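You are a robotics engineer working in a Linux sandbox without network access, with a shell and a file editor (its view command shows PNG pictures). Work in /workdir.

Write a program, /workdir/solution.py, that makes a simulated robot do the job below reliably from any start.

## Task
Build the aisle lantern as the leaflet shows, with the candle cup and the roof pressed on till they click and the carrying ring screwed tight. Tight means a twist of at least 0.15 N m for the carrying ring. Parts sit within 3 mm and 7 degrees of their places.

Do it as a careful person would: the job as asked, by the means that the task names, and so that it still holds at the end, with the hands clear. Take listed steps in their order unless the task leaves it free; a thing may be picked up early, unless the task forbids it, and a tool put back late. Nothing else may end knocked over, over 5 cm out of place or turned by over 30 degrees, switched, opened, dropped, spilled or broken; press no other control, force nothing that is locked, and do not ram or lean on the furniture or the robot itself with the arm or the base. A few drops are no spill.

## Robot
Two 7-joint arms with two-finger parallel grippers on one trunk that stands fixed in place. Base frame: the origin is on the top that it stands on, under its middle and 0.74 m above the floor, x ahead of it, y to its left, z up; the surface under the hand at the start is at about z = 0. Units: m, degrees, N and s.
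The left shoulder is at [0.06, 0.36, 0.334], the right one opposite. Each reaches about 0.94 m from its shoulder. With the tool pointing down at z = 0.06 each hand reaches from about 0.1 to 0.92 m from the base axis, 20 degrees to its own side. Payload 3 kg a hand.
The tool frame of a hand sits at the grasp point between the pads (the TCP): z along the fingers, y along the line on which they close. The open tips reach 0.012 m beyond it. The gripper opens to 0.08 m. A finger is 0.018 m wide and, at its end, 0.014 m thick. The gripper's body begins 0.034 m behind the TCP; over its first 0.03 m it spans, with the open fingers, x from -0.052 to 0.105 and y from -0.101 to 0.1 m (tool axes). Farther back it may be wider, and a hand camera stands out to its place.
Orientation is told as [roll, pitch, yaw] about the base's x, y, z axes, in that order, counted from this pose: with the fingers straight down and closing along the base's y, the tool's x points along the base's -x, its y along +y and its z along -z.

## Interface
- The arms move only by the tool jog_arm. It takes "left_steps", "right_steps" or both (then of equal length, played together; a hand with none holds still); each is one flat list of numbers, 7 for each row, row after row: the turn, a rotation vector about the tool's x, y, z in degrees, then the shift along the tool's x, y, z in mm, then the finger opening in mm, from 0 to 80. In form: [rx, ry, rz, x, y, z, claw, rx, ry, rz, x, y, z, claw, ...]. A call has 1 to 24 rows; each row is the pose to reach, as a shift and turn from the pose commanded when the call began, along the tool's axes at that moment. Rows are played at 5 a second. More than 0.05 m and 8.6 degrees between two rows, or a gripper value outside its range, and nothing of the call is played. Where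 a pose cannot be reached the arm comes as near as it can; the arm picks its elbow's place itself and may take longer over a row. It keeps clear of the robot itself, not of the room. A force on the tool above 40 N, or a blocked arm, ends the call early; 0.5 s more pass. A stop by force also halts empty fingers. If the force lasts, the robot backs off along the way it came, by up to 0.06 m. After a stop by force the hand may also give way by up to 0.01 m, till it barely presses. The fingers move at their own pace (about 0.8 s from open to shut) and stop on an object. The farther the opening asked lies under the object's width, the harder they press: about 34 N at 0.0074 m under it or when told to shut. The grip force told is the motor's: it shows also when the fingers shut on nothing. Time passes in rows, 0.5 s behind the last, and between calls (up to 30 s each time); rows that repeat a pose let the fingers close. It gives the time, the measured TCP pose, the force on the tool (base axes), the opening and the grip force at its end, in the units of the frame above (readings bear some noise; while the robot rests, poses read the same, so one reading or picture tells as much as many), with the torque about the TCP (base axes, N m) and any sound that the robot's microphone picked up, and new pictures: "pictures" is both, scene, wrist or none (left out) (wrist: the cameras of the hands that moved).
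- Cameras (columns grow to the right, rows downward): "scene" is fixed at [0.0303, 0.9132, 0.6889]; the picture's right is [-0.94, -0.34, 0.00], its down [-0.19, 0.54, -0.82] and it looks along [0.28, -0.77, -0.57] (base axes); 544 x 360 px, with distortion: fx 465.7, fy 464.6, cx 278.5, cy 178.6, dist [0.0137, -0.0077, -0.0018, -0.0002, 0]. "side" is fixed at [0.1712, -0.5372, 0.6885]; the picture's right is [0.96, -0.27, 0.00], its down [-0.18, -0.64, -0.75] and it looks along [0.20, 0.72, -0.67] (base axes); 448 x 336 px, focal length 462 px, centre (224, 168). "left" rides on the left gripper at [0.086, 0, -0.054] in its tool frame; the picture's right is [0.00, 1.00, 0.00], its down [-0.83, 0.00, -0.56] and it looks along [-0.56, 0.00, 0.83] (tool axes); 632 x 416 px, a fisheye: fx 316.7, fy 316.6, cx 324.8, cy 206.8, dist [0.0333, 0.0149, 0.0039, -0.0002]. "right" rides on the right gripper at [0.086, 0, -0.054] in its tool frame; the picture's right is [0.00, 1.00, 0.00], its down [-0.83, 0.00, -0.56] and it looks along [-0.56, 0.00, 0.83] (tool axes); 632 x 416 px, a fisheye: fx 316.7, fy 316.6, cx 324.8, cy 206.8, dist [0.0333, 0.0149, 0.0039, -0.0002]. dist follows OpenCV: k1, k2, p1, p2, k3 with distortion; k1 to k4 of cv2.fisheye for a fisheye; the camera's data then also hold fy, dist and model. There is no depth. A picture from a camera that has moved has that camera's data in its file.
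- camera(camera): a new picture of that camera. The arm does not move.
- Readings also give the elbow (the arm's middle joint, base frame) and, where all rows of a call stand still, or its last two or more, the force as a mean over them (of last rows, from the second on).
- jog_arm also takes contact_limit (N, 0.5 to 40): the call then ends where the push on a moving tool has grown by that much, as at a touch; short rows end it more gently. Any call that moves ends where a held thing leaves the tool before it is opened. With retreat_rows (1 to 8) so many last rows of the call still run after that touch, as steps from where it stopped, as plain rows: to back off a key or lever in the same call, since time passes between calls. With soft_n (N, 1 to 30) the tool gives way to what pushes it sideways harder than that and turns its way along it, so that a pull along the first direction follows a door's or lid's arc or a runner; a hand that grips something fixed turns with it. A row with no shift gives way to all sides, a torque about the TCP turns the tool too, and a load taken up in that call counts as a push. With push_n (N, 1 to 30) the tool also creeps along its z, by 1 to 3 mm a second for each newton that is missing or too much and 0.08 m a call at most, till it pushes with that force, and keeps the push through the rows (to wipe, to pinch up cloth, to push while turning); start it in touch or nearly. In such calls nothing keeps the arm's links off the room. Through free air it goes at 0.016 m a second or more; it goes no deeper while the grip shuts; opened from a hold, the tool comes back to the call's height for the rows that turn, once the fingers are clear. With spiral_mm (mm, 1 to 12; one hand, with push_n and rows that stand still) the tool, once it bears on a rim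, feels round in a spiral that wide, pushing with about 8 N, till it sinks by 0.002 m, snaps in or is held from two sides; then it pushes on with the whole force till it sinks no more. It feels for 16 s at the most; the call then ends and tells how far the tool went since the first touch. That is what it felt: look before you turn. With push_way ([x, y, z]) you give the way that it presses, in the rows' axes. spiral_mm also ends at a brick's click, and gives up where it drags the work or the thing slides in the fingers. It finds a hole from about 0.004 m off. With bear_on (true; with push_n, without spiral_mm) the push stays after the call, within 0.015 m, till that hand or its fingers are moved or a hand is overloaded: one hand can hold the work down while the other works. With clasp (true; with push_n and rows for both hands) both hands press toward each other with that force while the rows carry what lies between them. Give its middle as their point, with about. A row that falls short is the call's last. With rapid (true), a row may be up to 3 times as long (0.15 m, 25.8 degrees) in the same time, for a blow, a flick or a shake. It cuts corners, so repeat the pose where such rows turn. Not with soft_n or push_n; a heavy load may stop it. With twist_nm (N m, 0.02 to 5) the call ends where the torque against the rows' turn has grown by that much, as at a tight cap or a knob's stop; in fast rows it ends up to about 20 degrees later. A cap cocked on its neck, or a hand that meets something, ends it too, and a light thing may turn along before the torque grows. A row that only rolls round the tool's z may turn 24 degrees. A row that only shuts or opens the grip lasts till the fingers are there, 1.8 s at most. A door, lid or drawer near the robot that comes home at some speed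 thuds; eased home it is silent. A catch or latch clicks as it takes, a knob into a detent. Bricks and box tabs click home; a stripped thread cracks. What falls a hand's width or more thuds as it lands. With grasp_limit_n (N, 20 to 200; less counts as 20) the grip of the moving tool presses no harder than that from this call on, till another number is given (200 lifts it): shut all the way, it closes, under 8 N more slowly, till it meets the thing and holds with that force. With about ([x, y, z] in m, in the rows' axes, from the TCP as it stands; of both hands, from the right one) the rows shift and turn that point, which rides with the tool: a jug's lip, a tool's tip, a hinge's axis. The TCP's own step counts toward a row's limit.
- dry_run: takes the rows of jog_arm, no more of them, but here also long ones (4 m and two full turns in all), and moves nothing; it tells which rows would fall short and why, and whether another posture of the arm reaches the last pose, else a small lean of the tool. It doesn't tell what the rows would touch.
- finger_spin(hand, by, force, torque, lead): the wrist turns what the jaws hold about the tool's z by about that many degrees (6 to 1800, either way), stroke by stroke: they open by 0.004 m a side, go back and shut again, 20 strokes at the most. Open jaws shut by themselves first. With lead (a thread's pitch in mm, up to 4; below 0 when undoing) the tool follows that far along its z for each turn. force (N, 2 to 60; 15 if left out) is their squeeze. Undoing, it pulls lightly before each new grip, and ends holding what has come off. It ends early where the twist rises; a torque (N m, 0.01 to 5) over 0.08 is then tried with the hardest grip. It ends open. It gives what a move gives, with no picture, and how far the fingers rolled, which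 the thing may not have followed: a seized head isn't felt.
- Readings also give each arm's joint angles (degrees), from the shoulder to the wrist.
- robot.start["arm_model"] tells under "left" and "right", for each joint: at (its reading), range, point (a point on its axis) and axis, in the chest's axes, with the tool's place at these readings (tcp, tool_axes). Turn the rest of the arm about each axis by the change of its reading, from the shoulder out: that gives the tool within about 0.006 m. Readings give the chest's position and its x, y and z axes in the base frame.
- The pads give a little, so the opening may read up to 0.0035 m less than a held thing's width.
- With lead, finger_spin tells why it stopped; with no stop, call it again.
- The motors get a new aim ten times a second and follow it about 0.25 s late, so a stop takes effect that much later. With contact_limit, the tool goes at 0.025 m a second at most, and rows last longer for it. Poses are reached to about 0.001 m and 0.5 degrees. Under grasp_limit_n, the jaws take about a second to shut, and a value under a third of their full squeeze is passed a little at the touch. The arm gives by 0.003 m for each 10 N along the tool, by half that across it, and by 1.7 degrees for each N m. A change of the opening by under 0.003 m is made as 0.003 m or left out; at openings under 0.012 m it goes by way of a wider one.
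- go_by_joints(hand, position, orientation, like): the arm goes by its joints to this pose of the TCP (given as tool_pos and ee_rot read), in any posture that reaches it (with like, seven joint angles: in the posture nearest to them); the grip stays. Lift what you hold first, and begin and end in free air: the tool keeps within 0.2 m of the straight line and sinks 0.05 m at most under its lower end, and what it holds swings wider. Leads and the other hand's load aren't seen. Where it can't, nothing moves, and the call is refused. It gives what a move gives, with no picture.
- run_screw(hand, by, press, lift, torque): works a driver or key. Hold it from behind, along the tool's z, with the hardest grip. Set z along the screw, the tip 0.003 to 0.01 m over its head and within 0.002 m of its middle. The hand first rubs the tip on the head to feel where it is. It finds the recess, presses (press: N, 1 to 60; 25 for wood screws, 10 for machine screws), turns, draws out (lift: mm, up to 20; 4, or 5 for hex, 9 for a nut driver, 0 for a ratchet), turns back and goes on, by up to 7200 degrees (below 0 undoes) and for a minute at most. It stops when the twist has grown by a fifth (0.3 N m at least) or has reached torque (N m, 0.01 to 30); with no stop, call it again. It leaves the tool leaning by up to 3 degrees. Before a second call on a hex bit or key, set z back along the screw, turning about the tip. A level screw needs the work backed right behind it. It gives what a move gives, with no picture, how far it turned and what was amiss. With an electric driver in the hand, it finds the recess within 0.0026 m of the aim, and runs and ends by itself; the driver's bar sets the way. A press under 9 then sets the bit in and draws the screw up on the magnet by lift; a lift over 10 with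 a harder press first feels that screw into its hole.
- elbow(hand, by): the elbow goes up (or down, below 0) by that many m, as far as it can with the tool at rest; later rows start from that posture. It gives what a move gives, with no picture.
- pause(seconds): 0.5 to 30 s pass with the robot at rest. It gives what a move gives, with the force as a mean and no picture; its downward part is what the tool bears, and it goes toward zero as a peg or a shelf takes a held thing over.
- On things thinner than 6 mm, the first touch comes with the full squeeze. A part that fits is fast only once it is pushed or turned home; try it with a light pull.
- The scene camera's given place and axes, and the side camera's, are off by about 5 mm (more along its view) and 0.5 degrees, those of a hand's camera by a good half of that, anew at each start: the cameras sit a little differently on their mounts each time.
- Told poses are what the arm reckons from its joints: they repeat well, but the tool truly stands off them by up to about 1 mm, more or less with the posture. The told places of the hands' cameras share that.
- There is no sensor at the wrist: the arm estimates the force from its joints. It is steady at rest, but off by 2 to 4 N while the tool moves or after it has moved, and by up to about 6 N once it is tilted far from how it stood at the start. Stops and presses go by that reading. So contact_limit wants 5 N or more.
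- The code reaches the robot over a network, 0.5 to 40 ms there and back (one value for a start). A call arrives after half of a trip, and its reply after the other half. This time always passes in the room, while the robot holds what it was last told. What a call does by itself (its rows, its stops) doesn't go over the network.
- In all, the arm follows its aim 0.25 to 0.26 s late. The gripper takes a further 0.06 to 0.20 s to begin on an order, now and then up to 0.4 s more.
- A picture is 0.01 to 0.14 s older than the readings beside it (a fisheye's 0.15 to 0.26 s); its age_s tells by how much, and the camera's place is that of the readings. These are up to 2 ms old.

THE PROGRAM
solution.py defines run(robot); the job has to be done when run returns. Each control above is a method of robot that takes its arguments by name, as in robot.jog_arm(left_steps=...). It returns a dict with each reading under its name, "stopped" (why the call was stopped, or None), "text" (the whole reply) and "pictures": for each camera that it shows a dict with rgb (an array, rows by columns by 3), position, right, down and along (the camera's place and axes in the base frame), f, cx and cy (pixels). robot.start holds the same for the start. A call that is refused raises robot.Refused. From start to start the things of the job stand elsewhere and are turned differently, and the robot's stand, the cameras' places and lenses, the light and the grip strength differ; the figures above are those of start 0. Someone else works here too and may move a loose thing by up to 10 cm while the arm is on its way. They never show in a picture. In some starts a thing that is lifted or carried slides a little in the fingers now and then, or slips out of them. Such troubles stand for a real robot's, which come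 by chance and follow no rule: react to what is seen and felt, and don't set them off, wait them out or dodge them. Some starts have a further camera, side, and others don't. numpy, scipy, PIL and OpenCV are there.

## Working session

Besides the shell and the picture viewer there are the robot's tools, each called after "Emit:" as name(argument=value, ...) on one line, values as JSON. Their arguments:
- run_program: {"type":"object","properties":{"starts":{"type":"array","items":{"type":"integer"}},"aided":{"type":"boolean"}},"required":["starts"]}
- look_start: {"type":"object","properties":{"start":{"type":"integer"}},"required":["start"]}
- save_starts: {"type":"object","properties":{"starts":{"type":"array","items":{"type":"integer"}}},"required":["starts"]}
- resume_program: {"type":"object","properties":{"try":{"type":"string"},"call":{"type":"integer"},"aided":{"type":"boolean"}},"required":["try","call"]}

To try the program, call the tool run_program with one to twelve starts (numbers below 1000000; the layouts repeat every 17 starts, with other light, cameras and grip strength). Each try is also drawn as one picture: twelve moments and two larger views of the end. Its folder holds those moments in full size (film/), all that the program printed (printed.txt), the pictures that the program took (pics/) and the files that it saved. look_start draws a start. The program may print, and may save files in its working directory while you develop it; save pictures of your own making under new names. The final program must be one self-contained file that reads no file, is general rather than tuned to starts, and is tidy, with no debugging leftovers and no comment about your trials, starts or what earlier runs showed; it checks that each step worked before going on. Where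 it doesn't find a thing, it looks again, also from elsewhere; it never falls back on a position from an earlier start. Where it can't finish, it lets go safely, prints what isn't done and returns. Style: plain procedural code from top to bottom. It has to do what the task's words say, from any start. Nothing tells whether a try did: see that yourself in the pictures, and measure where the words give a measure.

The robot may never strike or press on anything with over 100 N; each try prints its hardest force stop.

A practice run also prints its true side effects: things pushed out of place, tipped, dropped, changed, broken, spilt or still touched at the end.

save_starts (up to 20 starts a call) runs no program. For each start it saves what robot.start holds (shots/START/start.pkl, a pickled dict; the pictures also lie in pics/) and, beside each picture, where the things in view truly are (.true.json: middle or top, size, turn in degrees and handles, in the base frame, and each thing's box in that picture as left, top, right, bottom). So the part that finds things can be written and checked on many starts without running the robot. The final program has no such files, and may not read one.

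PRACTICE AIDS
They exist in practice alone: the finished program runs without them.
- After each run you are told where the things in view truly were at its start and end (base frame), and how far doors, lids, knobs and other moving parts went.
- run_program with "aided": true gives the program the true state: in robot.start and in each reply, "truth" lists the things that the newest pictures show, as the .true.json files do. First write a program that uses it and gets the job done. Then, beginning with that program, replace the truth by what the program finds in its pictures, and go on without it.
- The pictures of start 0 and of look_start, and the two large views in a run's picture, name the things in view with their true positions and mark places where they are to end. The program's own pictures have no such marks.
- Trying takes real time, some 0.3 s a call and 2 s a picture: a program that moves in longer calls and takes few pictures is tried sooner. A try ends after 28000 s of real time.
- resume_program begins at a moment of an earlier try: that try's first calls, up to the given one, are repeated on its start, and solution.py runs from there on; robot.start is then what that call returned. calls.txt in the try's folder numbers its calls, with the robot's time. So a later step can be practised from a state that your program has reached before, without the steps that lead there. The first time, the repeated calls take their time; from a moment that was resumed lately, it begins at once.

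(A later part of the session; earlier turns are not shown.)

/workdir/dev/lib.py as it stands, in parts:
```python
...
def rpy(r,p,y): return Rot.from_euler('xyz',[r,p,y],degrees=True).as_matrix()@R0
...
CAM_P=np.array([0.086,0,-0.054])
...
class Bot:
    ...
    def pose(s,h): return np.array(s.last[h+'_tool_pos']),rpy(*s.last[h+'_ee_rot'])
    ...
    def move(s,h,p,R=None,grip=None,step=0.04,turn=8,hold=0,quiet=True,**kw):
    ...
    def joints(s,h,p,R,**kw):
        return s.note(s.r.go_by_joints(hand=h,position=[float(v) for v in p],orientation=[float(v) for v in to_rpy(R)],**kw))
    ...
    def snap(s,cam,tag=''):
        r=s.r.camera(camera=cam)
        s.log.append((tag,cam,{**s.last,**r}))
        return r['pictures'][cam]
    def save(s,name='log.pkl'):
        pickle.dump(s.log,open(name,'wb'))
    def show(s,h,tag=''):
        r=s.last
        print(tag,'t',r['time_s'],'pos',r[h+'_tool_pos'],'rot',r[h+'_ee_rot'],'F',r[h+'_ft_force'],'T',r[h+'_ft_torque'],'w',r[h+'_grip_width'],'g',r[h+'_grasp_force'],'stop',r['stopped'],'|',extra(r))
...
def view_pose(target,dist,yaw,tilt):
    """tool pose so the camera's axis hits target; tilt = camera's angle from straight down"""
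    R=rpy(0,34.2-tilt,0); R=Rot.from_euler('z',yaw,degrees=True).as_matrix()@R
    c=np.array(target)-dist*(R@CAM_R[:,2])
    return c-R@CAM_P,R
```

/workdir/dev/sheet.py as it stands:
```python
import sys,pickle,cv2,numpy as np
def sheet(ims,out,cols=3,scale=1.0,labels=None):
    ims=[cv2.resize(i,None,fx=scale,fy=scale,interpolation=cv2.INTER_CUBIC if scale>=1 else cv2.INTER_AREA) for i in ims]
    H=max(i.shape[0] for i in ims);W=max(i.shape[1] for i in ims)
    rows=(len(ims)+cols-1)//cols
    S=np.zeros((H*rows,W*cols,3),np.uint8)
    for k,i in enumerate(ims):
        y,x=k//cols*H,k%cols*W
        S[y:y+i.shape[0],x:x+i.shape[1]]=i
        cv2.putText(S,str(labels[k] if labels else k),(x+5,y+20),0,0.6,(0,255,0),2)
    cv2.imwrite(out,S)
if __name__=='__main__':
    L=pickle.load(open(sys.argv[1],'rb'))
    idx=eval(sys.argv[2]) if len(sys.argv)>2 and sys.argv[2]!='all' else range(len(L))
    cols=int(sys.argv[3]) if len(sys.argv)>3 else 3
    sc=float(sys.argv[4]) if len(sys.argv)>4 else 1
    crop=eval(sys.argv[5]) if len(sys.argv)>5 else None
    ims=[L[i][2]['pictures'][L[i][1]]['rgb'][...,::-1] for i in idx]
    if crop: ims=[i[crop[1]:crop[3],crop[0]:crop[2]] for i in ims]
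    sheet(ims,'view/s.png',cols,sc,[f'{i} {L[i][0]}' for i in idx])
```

View /workdir/view/s.png

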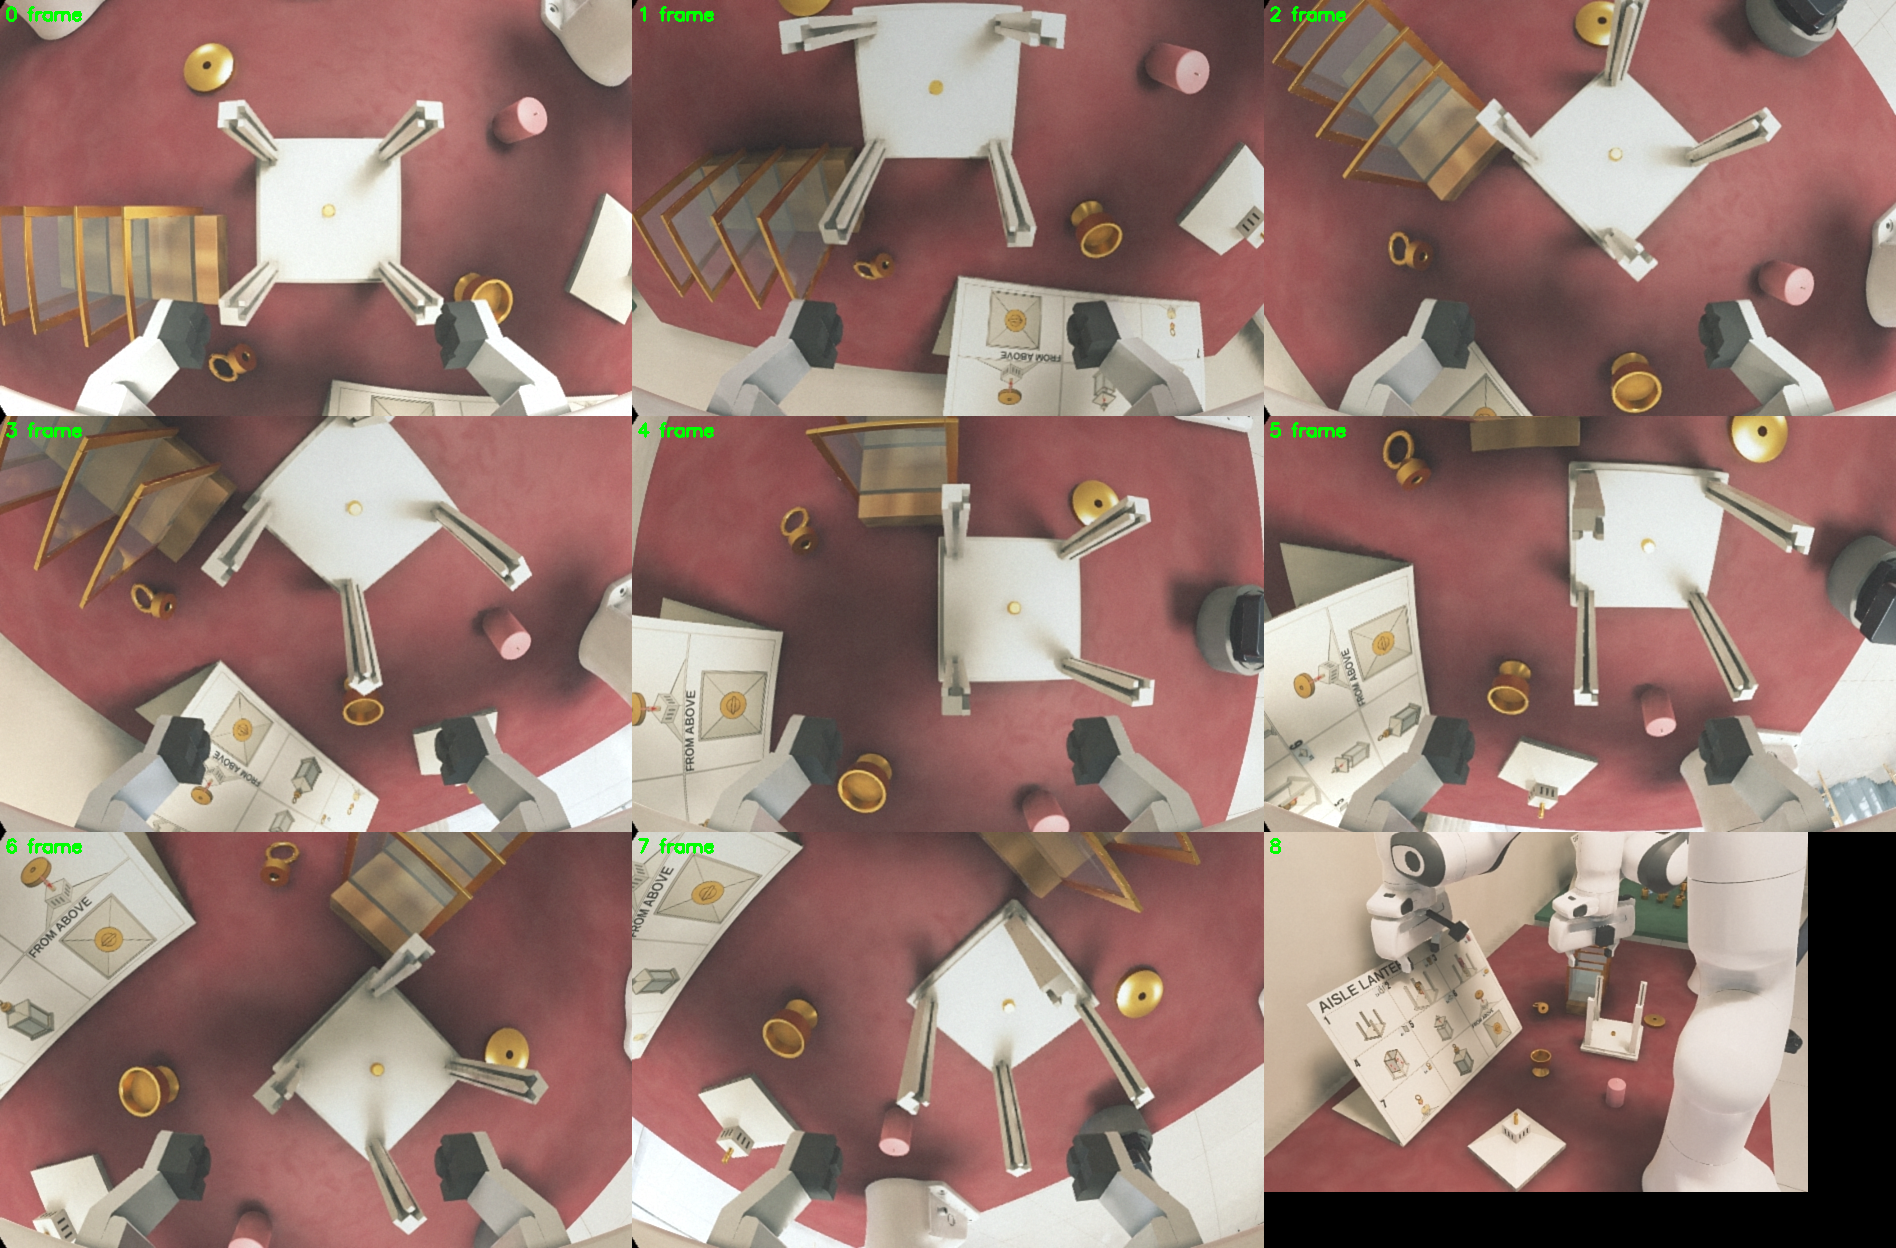

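```bash
cd /workdir; cat > solution.py <<'EOF'
import sys,os
sys.path.insert(0,'/workdir/dev')
from lib import *
def run(robot):
    b=Bot(robot)
    T={t['name']:t for t in robot.start['truth']}
    def upd():
        for t in b.log[-1][2]['truth']: T[t['name']]=t
    h='right'
    b.move('left',[0.40,0.55,0.42],rpy(0,0,0))
    b.move(h,[0.45,-0.2,0.35],rpy(0,0,0))
    def look(tag,tgt,d,yaw,tilt,via=0.3):
        p,R=view_pose(tgt,d,yaw,tilt)
        if via:
            q=b.pose(h)[0].copy(); q[2]=max(q[2],via); b.move(h,q)
            b.move(h,[p[0],p[1],max(via,p[2])],R)
        b.move(h,p,R,hold=1); b.move(h,p,R,hold=1); b.snap(h,tag); upd()
    f=T['lantern frame']
    look('frame',[*f['centre'][:2],0.1],0.2,12,0)
    look('frame',[*f['centre'][:2],0.1],0.2,57,0,0)
    look('frame',[*f['centre'][:2],0.1],0.2,102,0,0)
    look('frame',[*f['centre'][:2],0.1],0.22,-12,34,0)
    f=T['lantern frame']; c=np.array(f['centre']); a=np.radians(f['yaw']%90)
    e1=np.array([np.cos(a),np.sin(a),0]); e2=np.array([-np.sin(a),np.cos(a),0])
    yaw=np.degrees(a)
    if yaw>45: yaw-=90; e1,e2=-e2,e1
    post=c-0.052*e1-0.052*e2; post[2]=0.143
    look('post',post,0.125,yaw,0,0)
    look('post',post+0.04*e1,0.125,yaw,0,0)
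    look('post',post,0.125,yaw+45,20,0)
    post=c+0.052*e1+0.052*e2; post[2]=0.143
    look('post',post,0.135,yaw+45,34,0)
    look('post',post,0.135,yaw,34,0)
    for name,z,d in (('lantern roof',0.07,0.14),('candle cup',0.04,0.125),('votive candle',0.045,0.125),('chimney hood',0.01,0.13),('carrying ring',0.015,0.125)):
        for k,(yw,tl) in enumerate(((0,0),(40,34),(90,15)) if name!='carrying ring' else ((0,0),(45,15),(90,15),(135,15),(175,25))):
            look(name,[*T[name]['centre'][:2],z],d+(0.015 if tl>30 else 0),yw,tl,0.3 if k==0 else 0)
    c=T['pane block']['centre']; yw=T['lantern pane']['yaw']
    look('panes',[c[0],c[1],0.12],0.15,yw,0)
    look('panes',[c[0],c[1],0.12],0.15,yw+90,0,0)
    look('panes',[c[0],c[1],0.12],0.17,yw+90,34,0)
    look('panes',[c[0],c[1],0.12],0.17,yw,34,0)
    b.save()
EOF
```

```text
(no output)
```

Emit:
run_program(starts=[8], aided=true)

```text
start 8: the program ran to its end; ended at 122 s after 106 calls; force stops 1, the hardest at 40 N; side effects: none; picture: runs/004_start8/film.png
truly, at the start (base frame, m): lantern frame middle [0.288, 0.005, 0.072], turned -102.0 degrees; votive candle middle [0.503, 0.137, 0.026], turned -175.0 degrees; lantern pane middle [0.457, -0.048, 0.07], turned -2.0 degrees; lantern pane middle [0.455, -0.093, 0.07], turned -2.0 degrees; lantern pane middle [0.453, -0.144, 0.07], turned -2.0 degrees; lantern pane middle [0.451, -0.189, 0.07], turned -2.0 degrees; chimney hood middle [0.285, -0.227, 0.006], turned -51.0 degrees; candle cup middle [0.312, 0.38, 0.024], turned 56.0 degrees; lantern roof middle [0.369, 0.262, 0.046], turned -82.0 degrees; carrying ring middle [0.236, 0.163, 0.01], turned -176.0 degrees; leaflet middle [0.641, 0.372, 0.133], turned -89.0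 degrees; pane block middle [0.454, -0.118, 0.016], turned -92.0 degrees
truly, at the end (base frame, m): lantern frame middle [0.288, 0.005, 0.072], turned -102.0 degrees; votive candle middle [0.503, 0.137, 0.026], turned -175.0 degrees; lantern pane middle [0.457, -0.048, 0.07], turned -2.0 degrees; lantern pane middle [0.455, -0.093, 0.07], turned -2.0 degrees; lantern pane middle [0.453, -0.144, 0.07], turned -2.0 degrees; lantern pane middle [0.452, -0.187, 0.07], turned -2.0 degrees; chimney hood middle [0.285, -0.227, 0.006], turned -51.0 degrees; candle cup middle [0.312, 0.38, 0.024], turned 56.0 degrees; lantern roof middle [0.369, 0.262, 0.046], turned -82.0 degrees; carrying ring middle [0.236, 0.163, 0.01], turned -176.0 degrees; pane block middle [0.454, -0.118, 0.016], turned -92.0 degrees; leaflet middle [0.645, 0.377, 0.133], turned -88.0 degrees
move right [0.3528 0.38   0.3   ] err 0.0935 stopped None | right hand out of reach, approached as far as the arm can: row 1 (row 1: the arm is stretched; short by 0.009 m and 8.0 degrees) / right joints allow a turn about the tool's z of: [140.0, -190.0]
move right [0.3528 0.38   0.072 ] err 0.2453 stopped None | right hand out of reach, approached as far as the arm can: row 1 (row 1: the arm is stretched; short by 0.019 m and 7.0 degrees) / right joints allow a turn about the tool's z of: [140.0, -190.0]
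move right [0.3528 0.38   0.072 ] err 0.2427 stopped None | right hand out of reach, approached as far as the arm can: row 1 (row 1: the arm is stretched; short by 0.018 m and 7.0 degrees) / right joints allow a turn about the tool's z of: [140.0, -190.0]
move right [0.312  0.4111 0.0815] err 0.0278 stopped None | right hand out of reach, approached as far as the arm can: row 2 (row 2: the arm is stretched; short by 0.004 m and 4.0 degrees) / right joints allow a turn about the tool's z of: [100.0, -230.0]
move right [0.312  0.4111 0.0815] err 0.0275 stopped None | right hand out of reach, approached as far as the arm can: row 1 (row 1: the arm is stretched; short by 0.005 m and 7.0 degrees) / right joints allow a turn about the tool's z of: [100.0, -230.0]
move right [0.3158 0.3889 0.3   ] err 0.1123 stopped None | right hand out of reach, approached as far as the arm can: row 3 (row 3: the arm is stretched; short by 0.012 m and 0.0 degrees) / right joints allow a turn about the tool's z of: [100.0, -230.0]
move right [ 0.3258 -0.227   0.047 ] err 0.0072 stopped stopped in row 8 (right hand): the force on the tool passed its limit at 40 N (the readings are from after the stop); the commanded pose is now the measured one | right joints allow a turn about the tool's z of: [120.0, -220.0] / stops so far: 1, the hardest at 40 N / stopped in row 8 (right hand): the force on the tool passed its limit at 40 N (the readings are from after the stop); the commanded pose is now the measured one
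```

```bash
cd /workdir; python3 dev/sheet.py runs/004_start8/log.pkl "range(9,33)" 4 0.8; cp view/s.png view/s2.png; python3 dev/sheet.py runs/004_start8/log.pkl "[0,1,4,5,6,7]" 2 1.5
```

```text
Traceback (most recent call last):
  File "/workdir/dev/sheet.py", line 18, in <module>
    ims=[L[i][2]['pictures'][L[i][1]]['rgb'][...,::-1] for i in idx]
         ~^^^
IndexError: list index out of range
```

View /workdir/view/s.png

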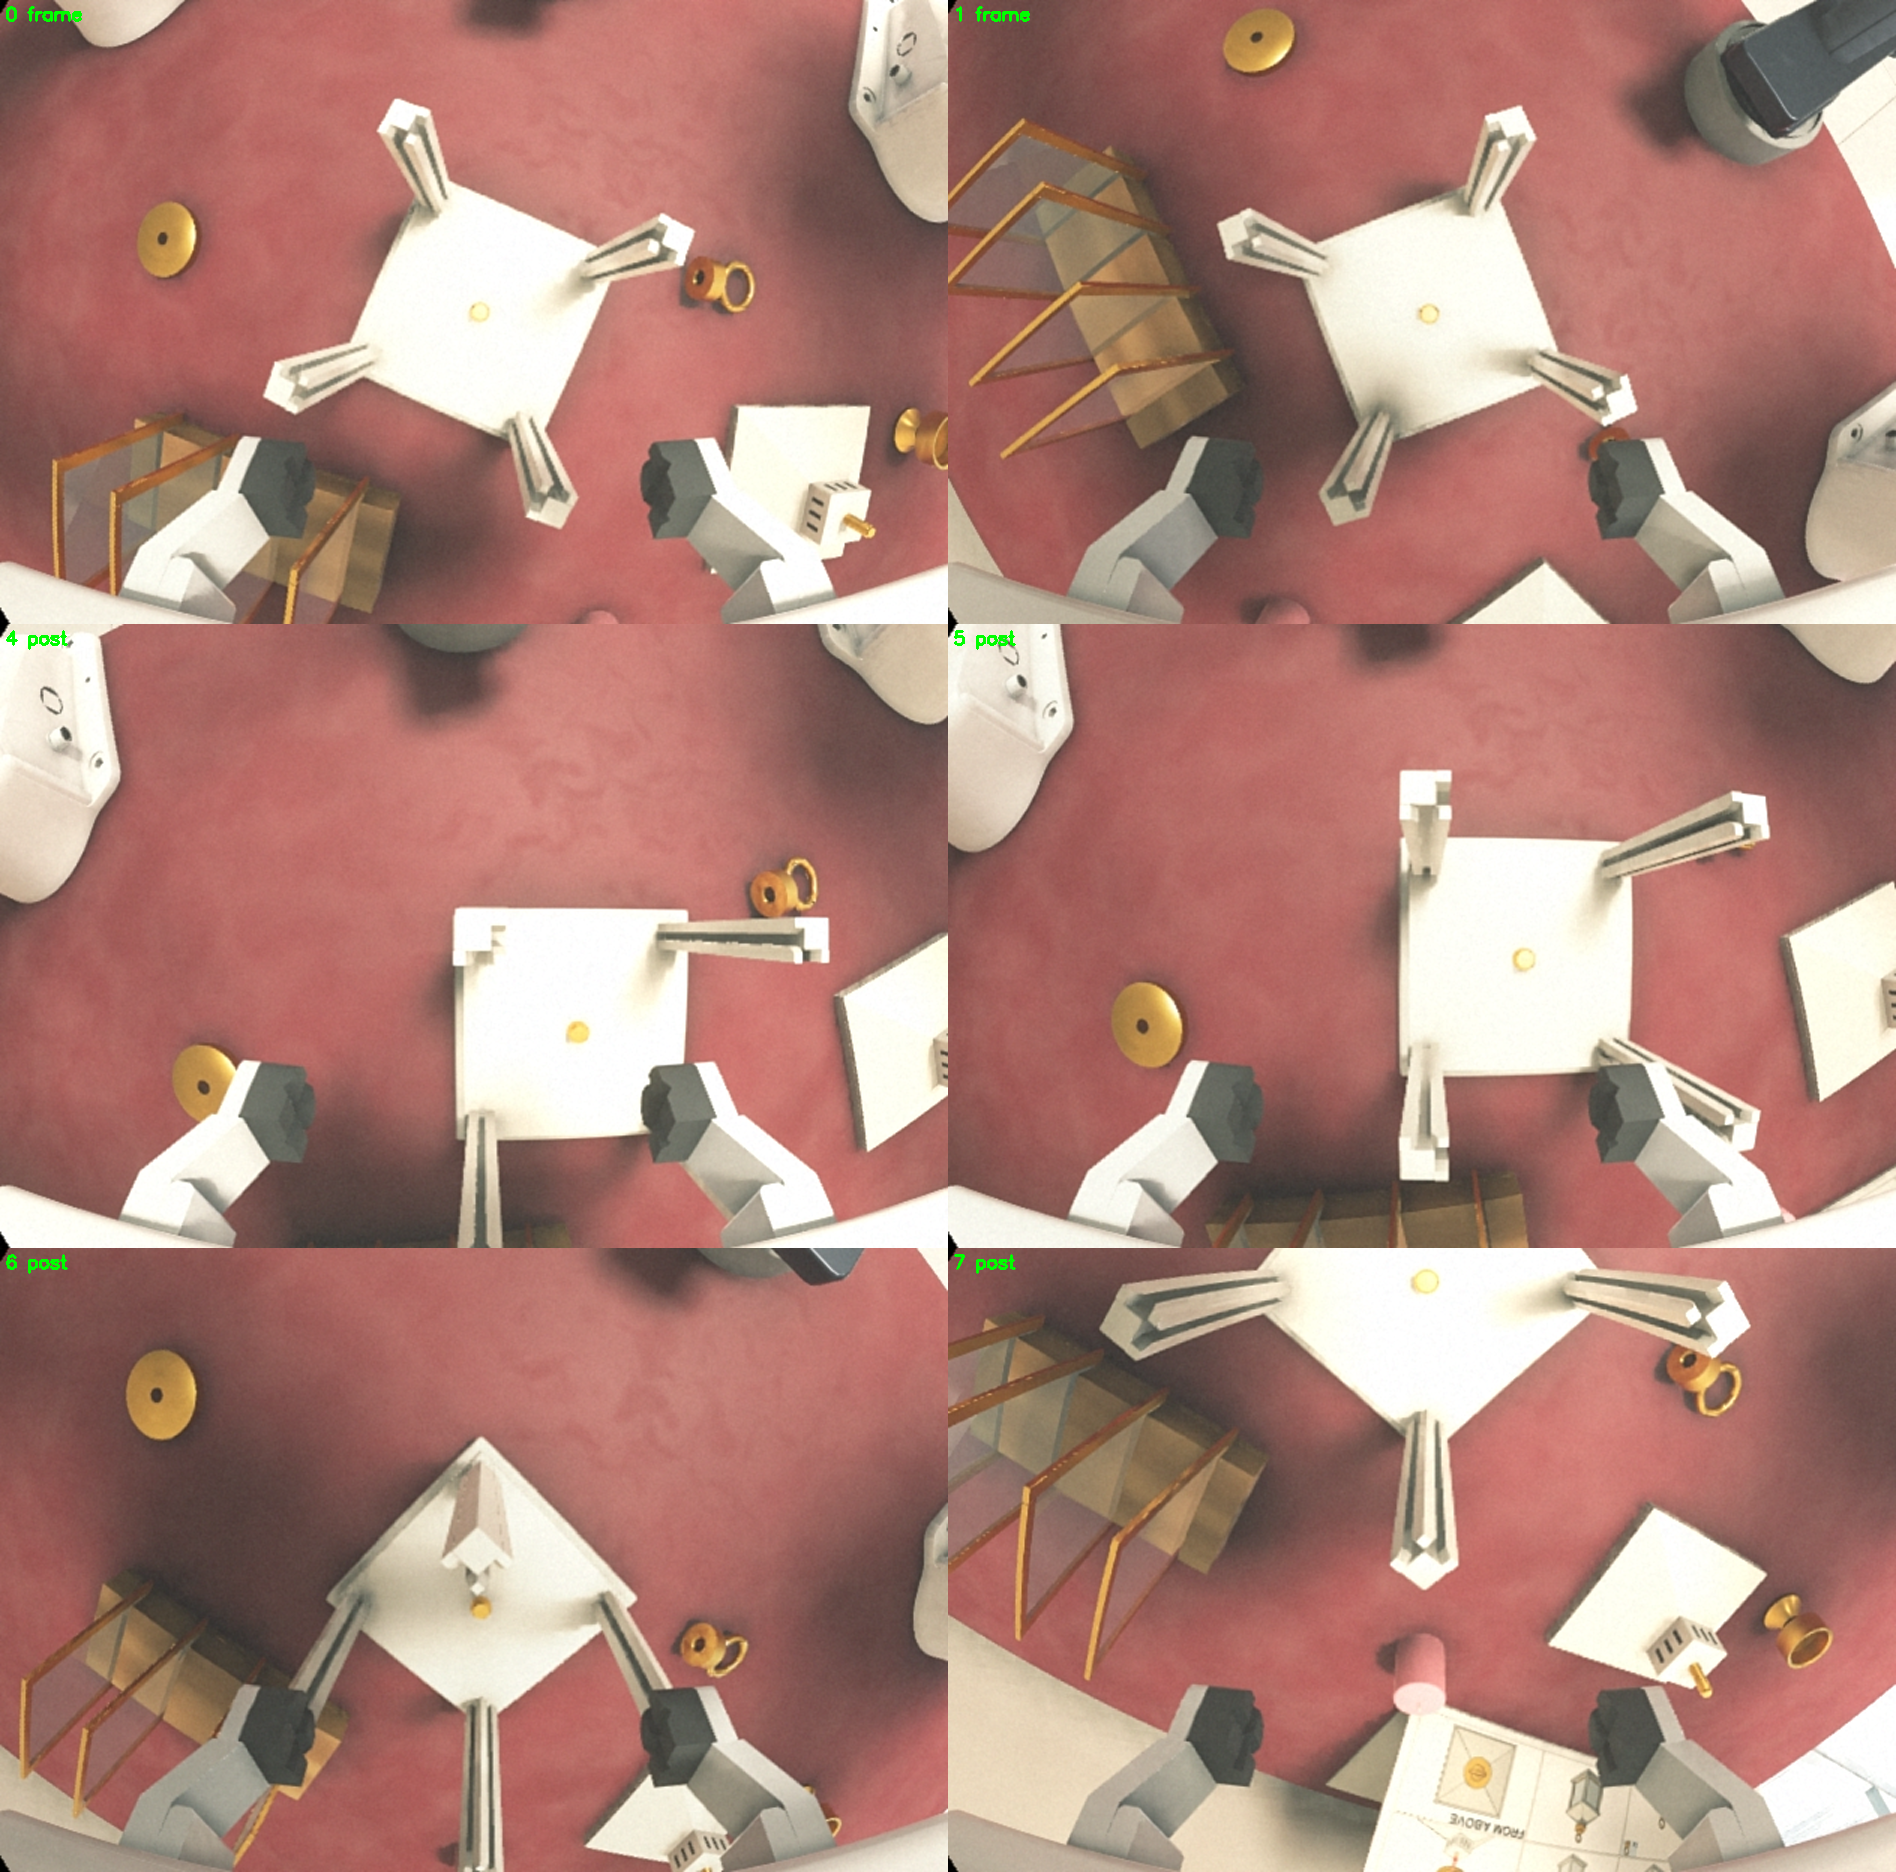

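View /workdir/view/s2.png

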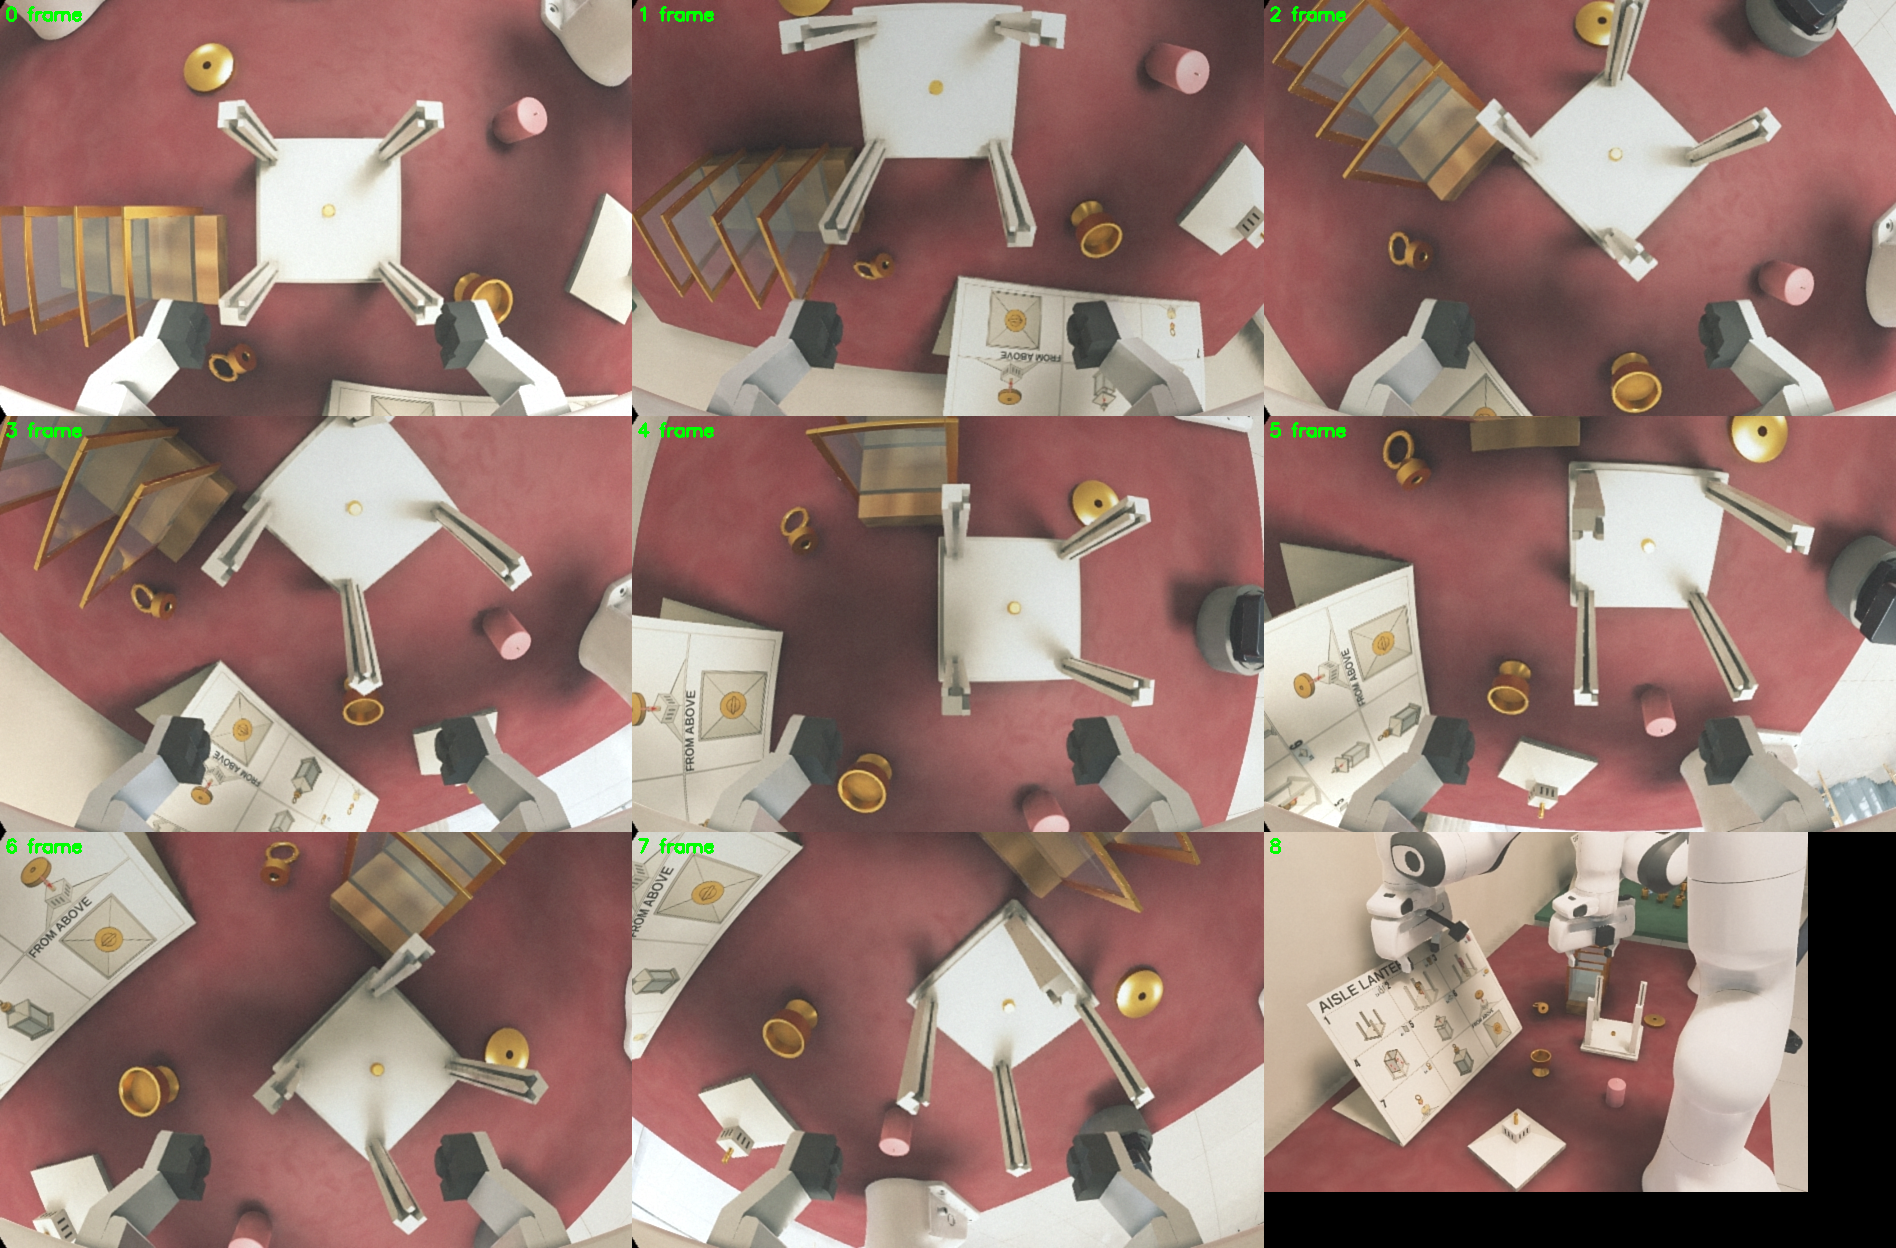

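```bash
cd /workdir; python3 dev/sheet.py runs/004_start8/log.pkl "[9,10,11,13,14,15,16,18,19,21,22,23,24,25]" 5 1.6 "(205,90,445,330)"; cp view/s.png view/s2.png; python3 dev/sheet.py runs/004_start8/log.pkl "[26,27,28,29]" 2 1.3
```

```text
(no output)
```

View /workdir/view/s2.png

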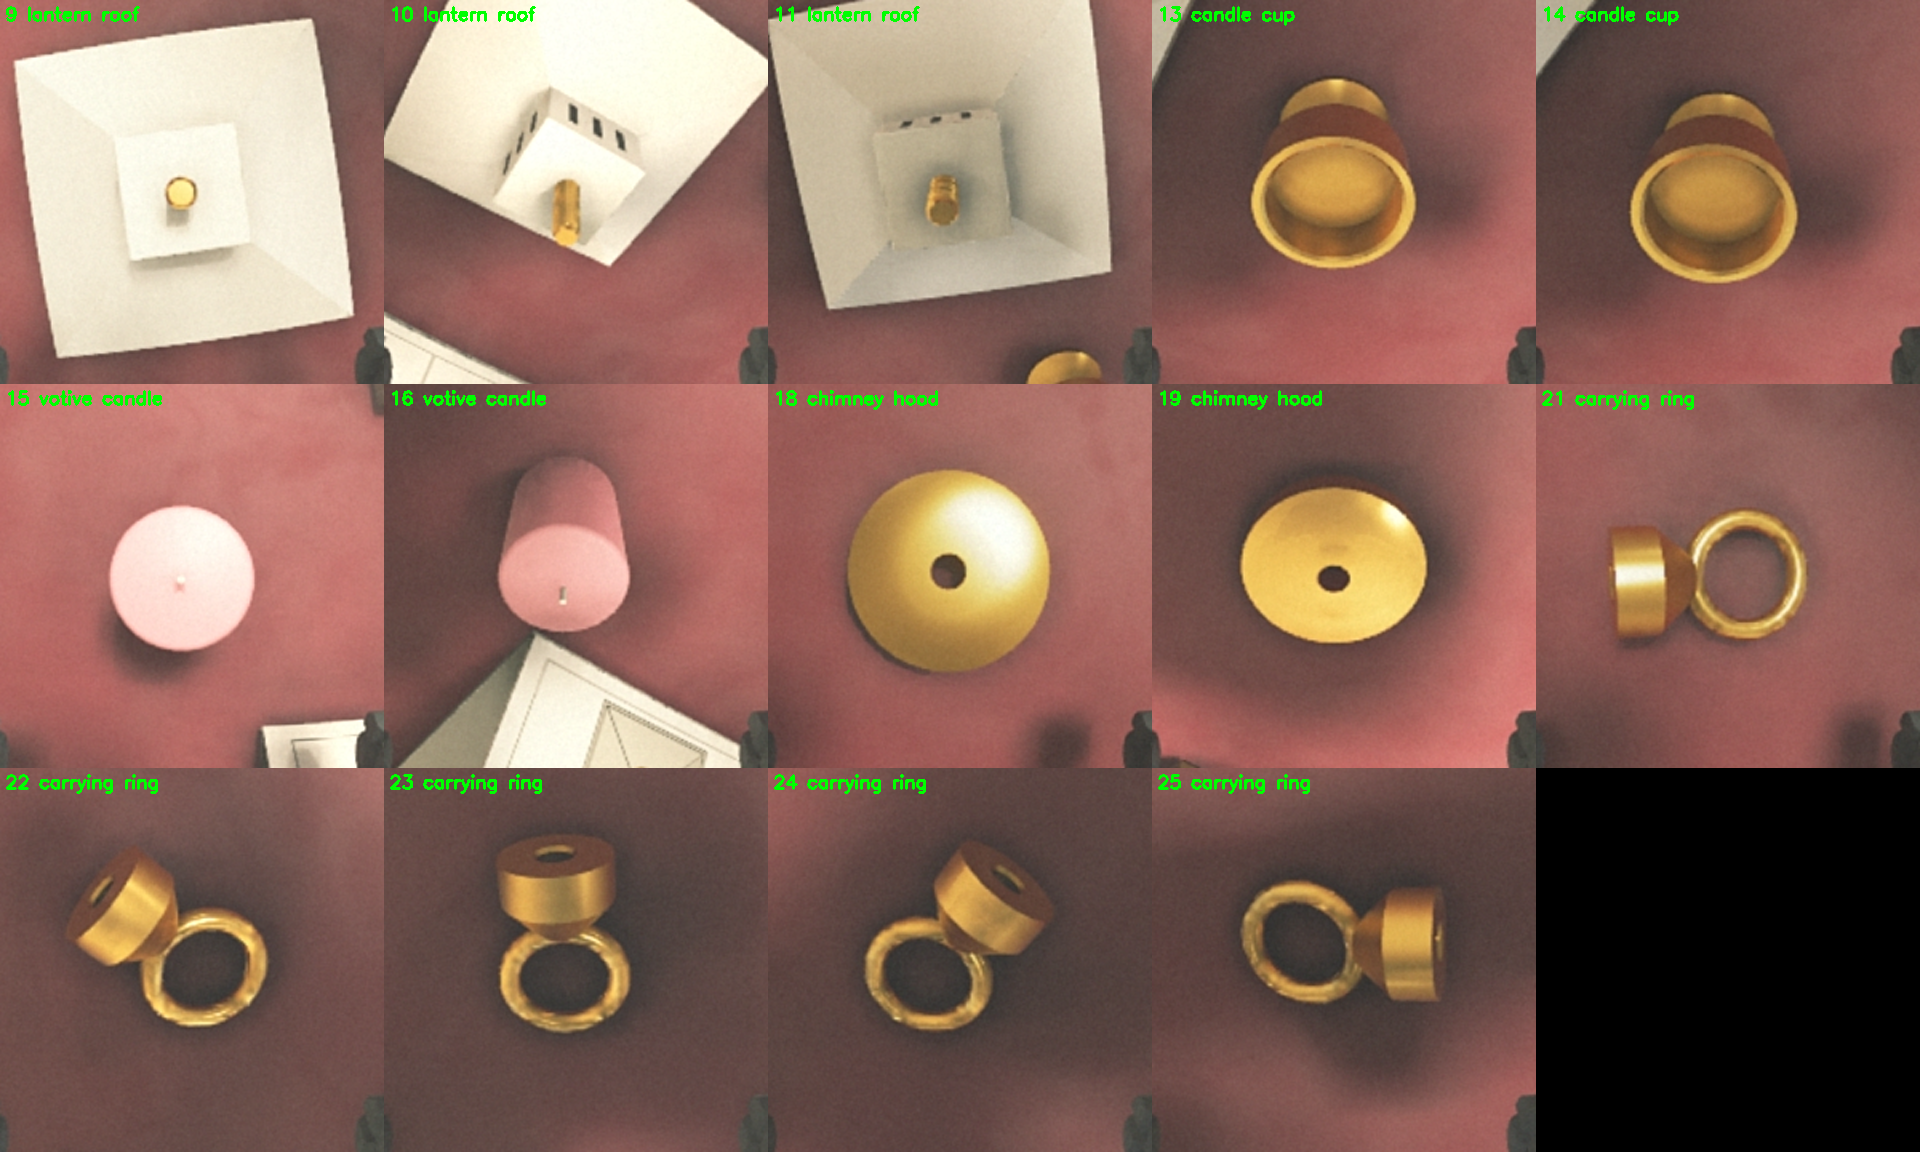

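View /workdir/view/s.png

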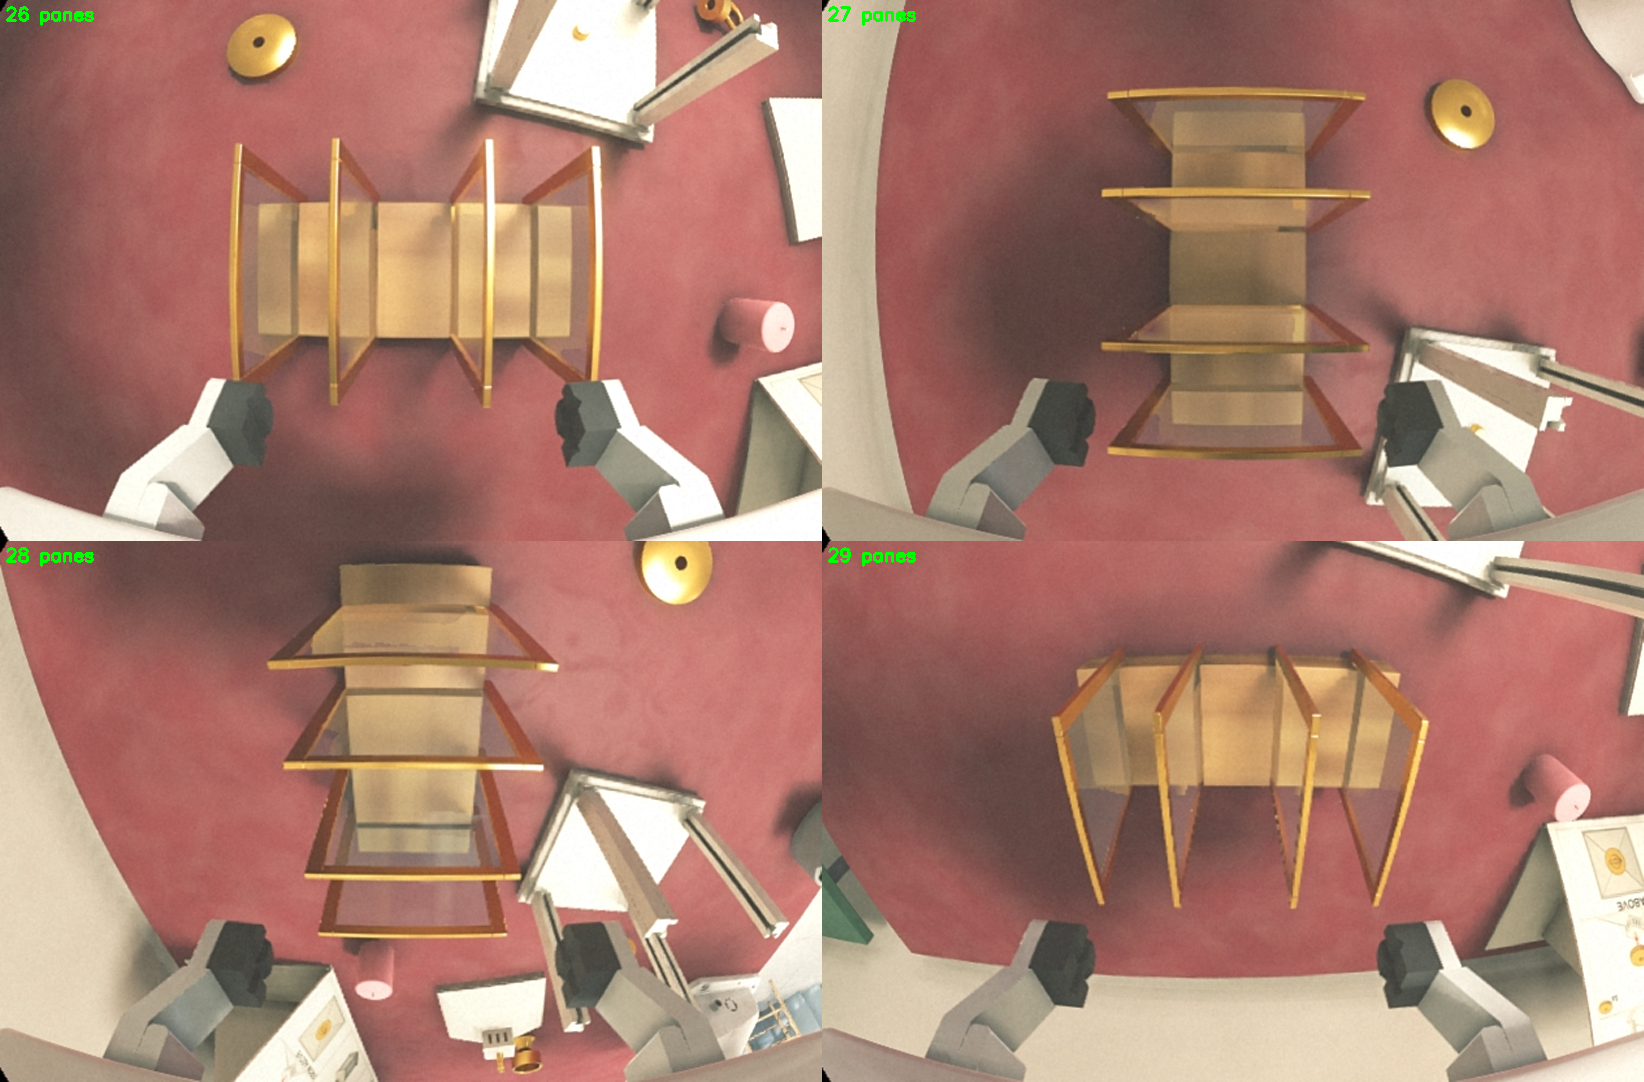

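```bash
cd /workdir; cat > solution.py <<'EOF'
import sys,os
sys.path.insert(0,'/workdir/dev')
from lib import *
def run(robot):
    b=Bot(robot)
    b.move('left',[0.45,0.45,0.45],rpy(0,0,0))
    b.move('right',[0.42,-0.05,0.35],rpy(0,0,0))
    # left camera looks level at the right hand
    R=Rot.from_euler('z',-90,degrees=True).as_matrix()@rpy(0,34.2-90,0)
    c=np.array([0.42,0.25,0.41])
    r=b.joints('left',c-R@CAM_P,R); b.show('left'); print(r['left_joint angles'])
    for yaw,g in ((0,80),(45,80),(90,80),(-90,20),(-90,0)):
        b.move('right',[0.42,-0.05,0.35],rpy(0,0,yaw),grip=g,hold=2); b.snap('left','hand%d'%yaw)
        b.snap('right','own%d'%g)
    b.save()
    b.move('right',[0.42,-0.4,0.35],rpy(0,0,0),grip=80)
    b.joints('left',[0.42,0.36,0.35],rpy(0,0,0)); print(b.last['left_joint angles'])
    h='left'
    for tgt,yaw in (([0.165,0.418,0.04],200),([0.165,0.418,0.04],30),([0.162,0.487,0.04],50),([0.162,0.487,0.04],-130),([0.139,0.192,0.05],-82),([0.139,0.192,0.05],98),([0.235,0.466,0.06],10),([0.26,0.36,0.04],0),([0.28,0.36,0.04],0),([0.30,0.36,0.04],0)):
        rows=b.rows(h,[*tgt[:2],0.3],rpy(0,0,yaw),80,1,400)+b.rows(h,tgt,rpy(0,0,yaw),80,1,400)
        t=time.time()
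        r=robot.dry_run(left_steps=[float(v) for row in rows for v in row])
        print(tgt,yaw,r['text'],list(r.keys()),time.time()-t)
EOF
```

```text
(no output)
```

Emit:
run_program(starts=[0])

```text
start 0: the program ran to its end; ended at 24 s after 31 calls; force stops 0; side effects: none; picture: runs/005_start0/film.png
truly, at the start (base frame, m): lantern frame middle [0.179, 0.191, 0.072], turned -88.0 degrees; votive candle middle [0.295, 0.24, 0.026], turned 149.0 degrees; lantern pane middle [0.379, 0.02, 0.07], turned -6.0 degrees; lantern pane middle [0.374, -0.024, 0.07], turned -6.0 degrees; lantern pane middle [0.368, -0.075, 0.07], turned -6.0 degrees; lantern pane middle [0.363, -0.119, 0.07], turned -6.0 degrees; chimney hood middle [0.523, -0.002, 0.006], turned -123.0 degrees; candle cup middle [0.436, 0.133, 0.024], turned 61.0 degrees; lantern roof middle [0.338, 0.445, 0.046], turned -97.0 degrees; carrying ring middle [0.21, -0.006, 0.01], turned 56.0 degrees; leaflet middle [0.615, 0.392, 0.133], turned -86.0 degrees; pane block middle [0.371, -0.049, 0.016], turned -96.0 degrees
truly, at the end (base frame, m): lantern frame middle [0.179, 0.191, 0.072], turned -88.0 degrees; votive candle middle [0.295, 0.24, 0.026], turned 149.0 degrees; lantern pane middle [0.379, 0.02, 0.07], turned -6.0 degrees; lantern pane middle [0.374, -0.024, 0.07], turned -6.0 degrees; lantern pane middle [0.368, -0.075, 0.07], turned -6.0 degrees; lantern pane middle [0.363, -0.119, 0.07], turned -6.0 degrees; chimney hood middle [0.523, -0.002, 0.006], turned -123.0 degrees; candle cup middle [0.436, 0.133, 0.024], turned 61.0 degrees; lantern roof middle [0.338, 0.445, 0.046], turned -97.0 degrees; carrying ring middle [0.21, -0.006, 0.01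], turned 56.0 degrees; leaflet middle [0.615, 0.392, 0.133], turned -86.0 degrees
) ['stopped', 'text', 'left hand would fall short', 'pictures'] 0.4807107448577881
[0.162, 0.487, 0.04] 50 left hand would fall short: row 1, 2 (row 1: the arm would meet the robot's body; short by 0.049 m and 8.0 degrees; no clear posture reaches the last pose from here; it does with the tool turned by [-23.0, 19.0, 0.0] degrees about the base axes) ['stopped', 'text', 'left hand would fall short', 'pictures'] 0.5166525840759277
[0.162, 0.487, 0.04] -130 left hand would fall short: row 1, 2 (row 1: the arm would meet the robot's body; short by 0.049 m and 22.0 degrees; another posture of the arm reaches the last pose) ['stopped', 'text', 'left hand would fall short', 'pictures'] 0.6342017650604248
[0.139, 0.192, 0.05] -82 left hand would fall short: row 2 (row 2: joint 2, 4 at its end (1 is at the shoulder); short by 0.238 m and 0.0 degrees; no clear posture reaches the last pose from here; it does with the tool turned by [-4.0, 30.0, 0.0] degrees about the base axes) ['stopped', 'text', 'left hand would fall short', 'pictures'] 0.5759530067443848
[0.139, 0.192, 0.05] 98 left hand would fall short: row 2 (row 2: joint 2, 4, 7 at its end (1 is at the shoulder); short by 0.238 m and 0.0 degrees; another posture of the arm reaches the last pose) ['stopped', 'text', 'left hand would fall short', 'pictures'] 0.6078352928161621
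[0.235, 0.466, 0.06] 10 left hand would fall short: row 2 (row 2: joint 2, 4 at its end (1 is at the shoulder); short by 0.208 m and 0.0 degrees; another posture of the arm reaches the last pose) ['stopped', 'text', 'left hand would fall short', 'pictures'] 0.46222972869873047
[0.26, 0.36, 0.04] 0 left hand would fall short: row 2 (row 2: the arm would meet the robot's body; short by 0.244 m and 0.0 degrees; no clear posture reaches the last pose from here; it does with the tool turned by [-11.0, 11.0, 0.0] degrees about the base axes) ['stopped', 'text', 'left hand would fall short', 'pictures'] 0.42365241050720215
[0.28, 0.36, 0.04] 0 left hand would fall short: row 2 (row 2: the arm would meet the robot's body; short by 0.226 m and 0.0 degrees; another posture of the arm reaches the last pose) ['stopped', 'text', 'left hand would fall short', 'pictures'] 0.42065978050231934
[0.3, 0.36, 0.04] 0 left hand would fall short: row 2 (row 2: the arm would meet the robot's body; short by 0.183 m and 0.0 degrees; another posture of the arm reaches the last pose) ['stopped', 'text', 'left hand would fall short', 'pictures'] 0.42660045623779297
```

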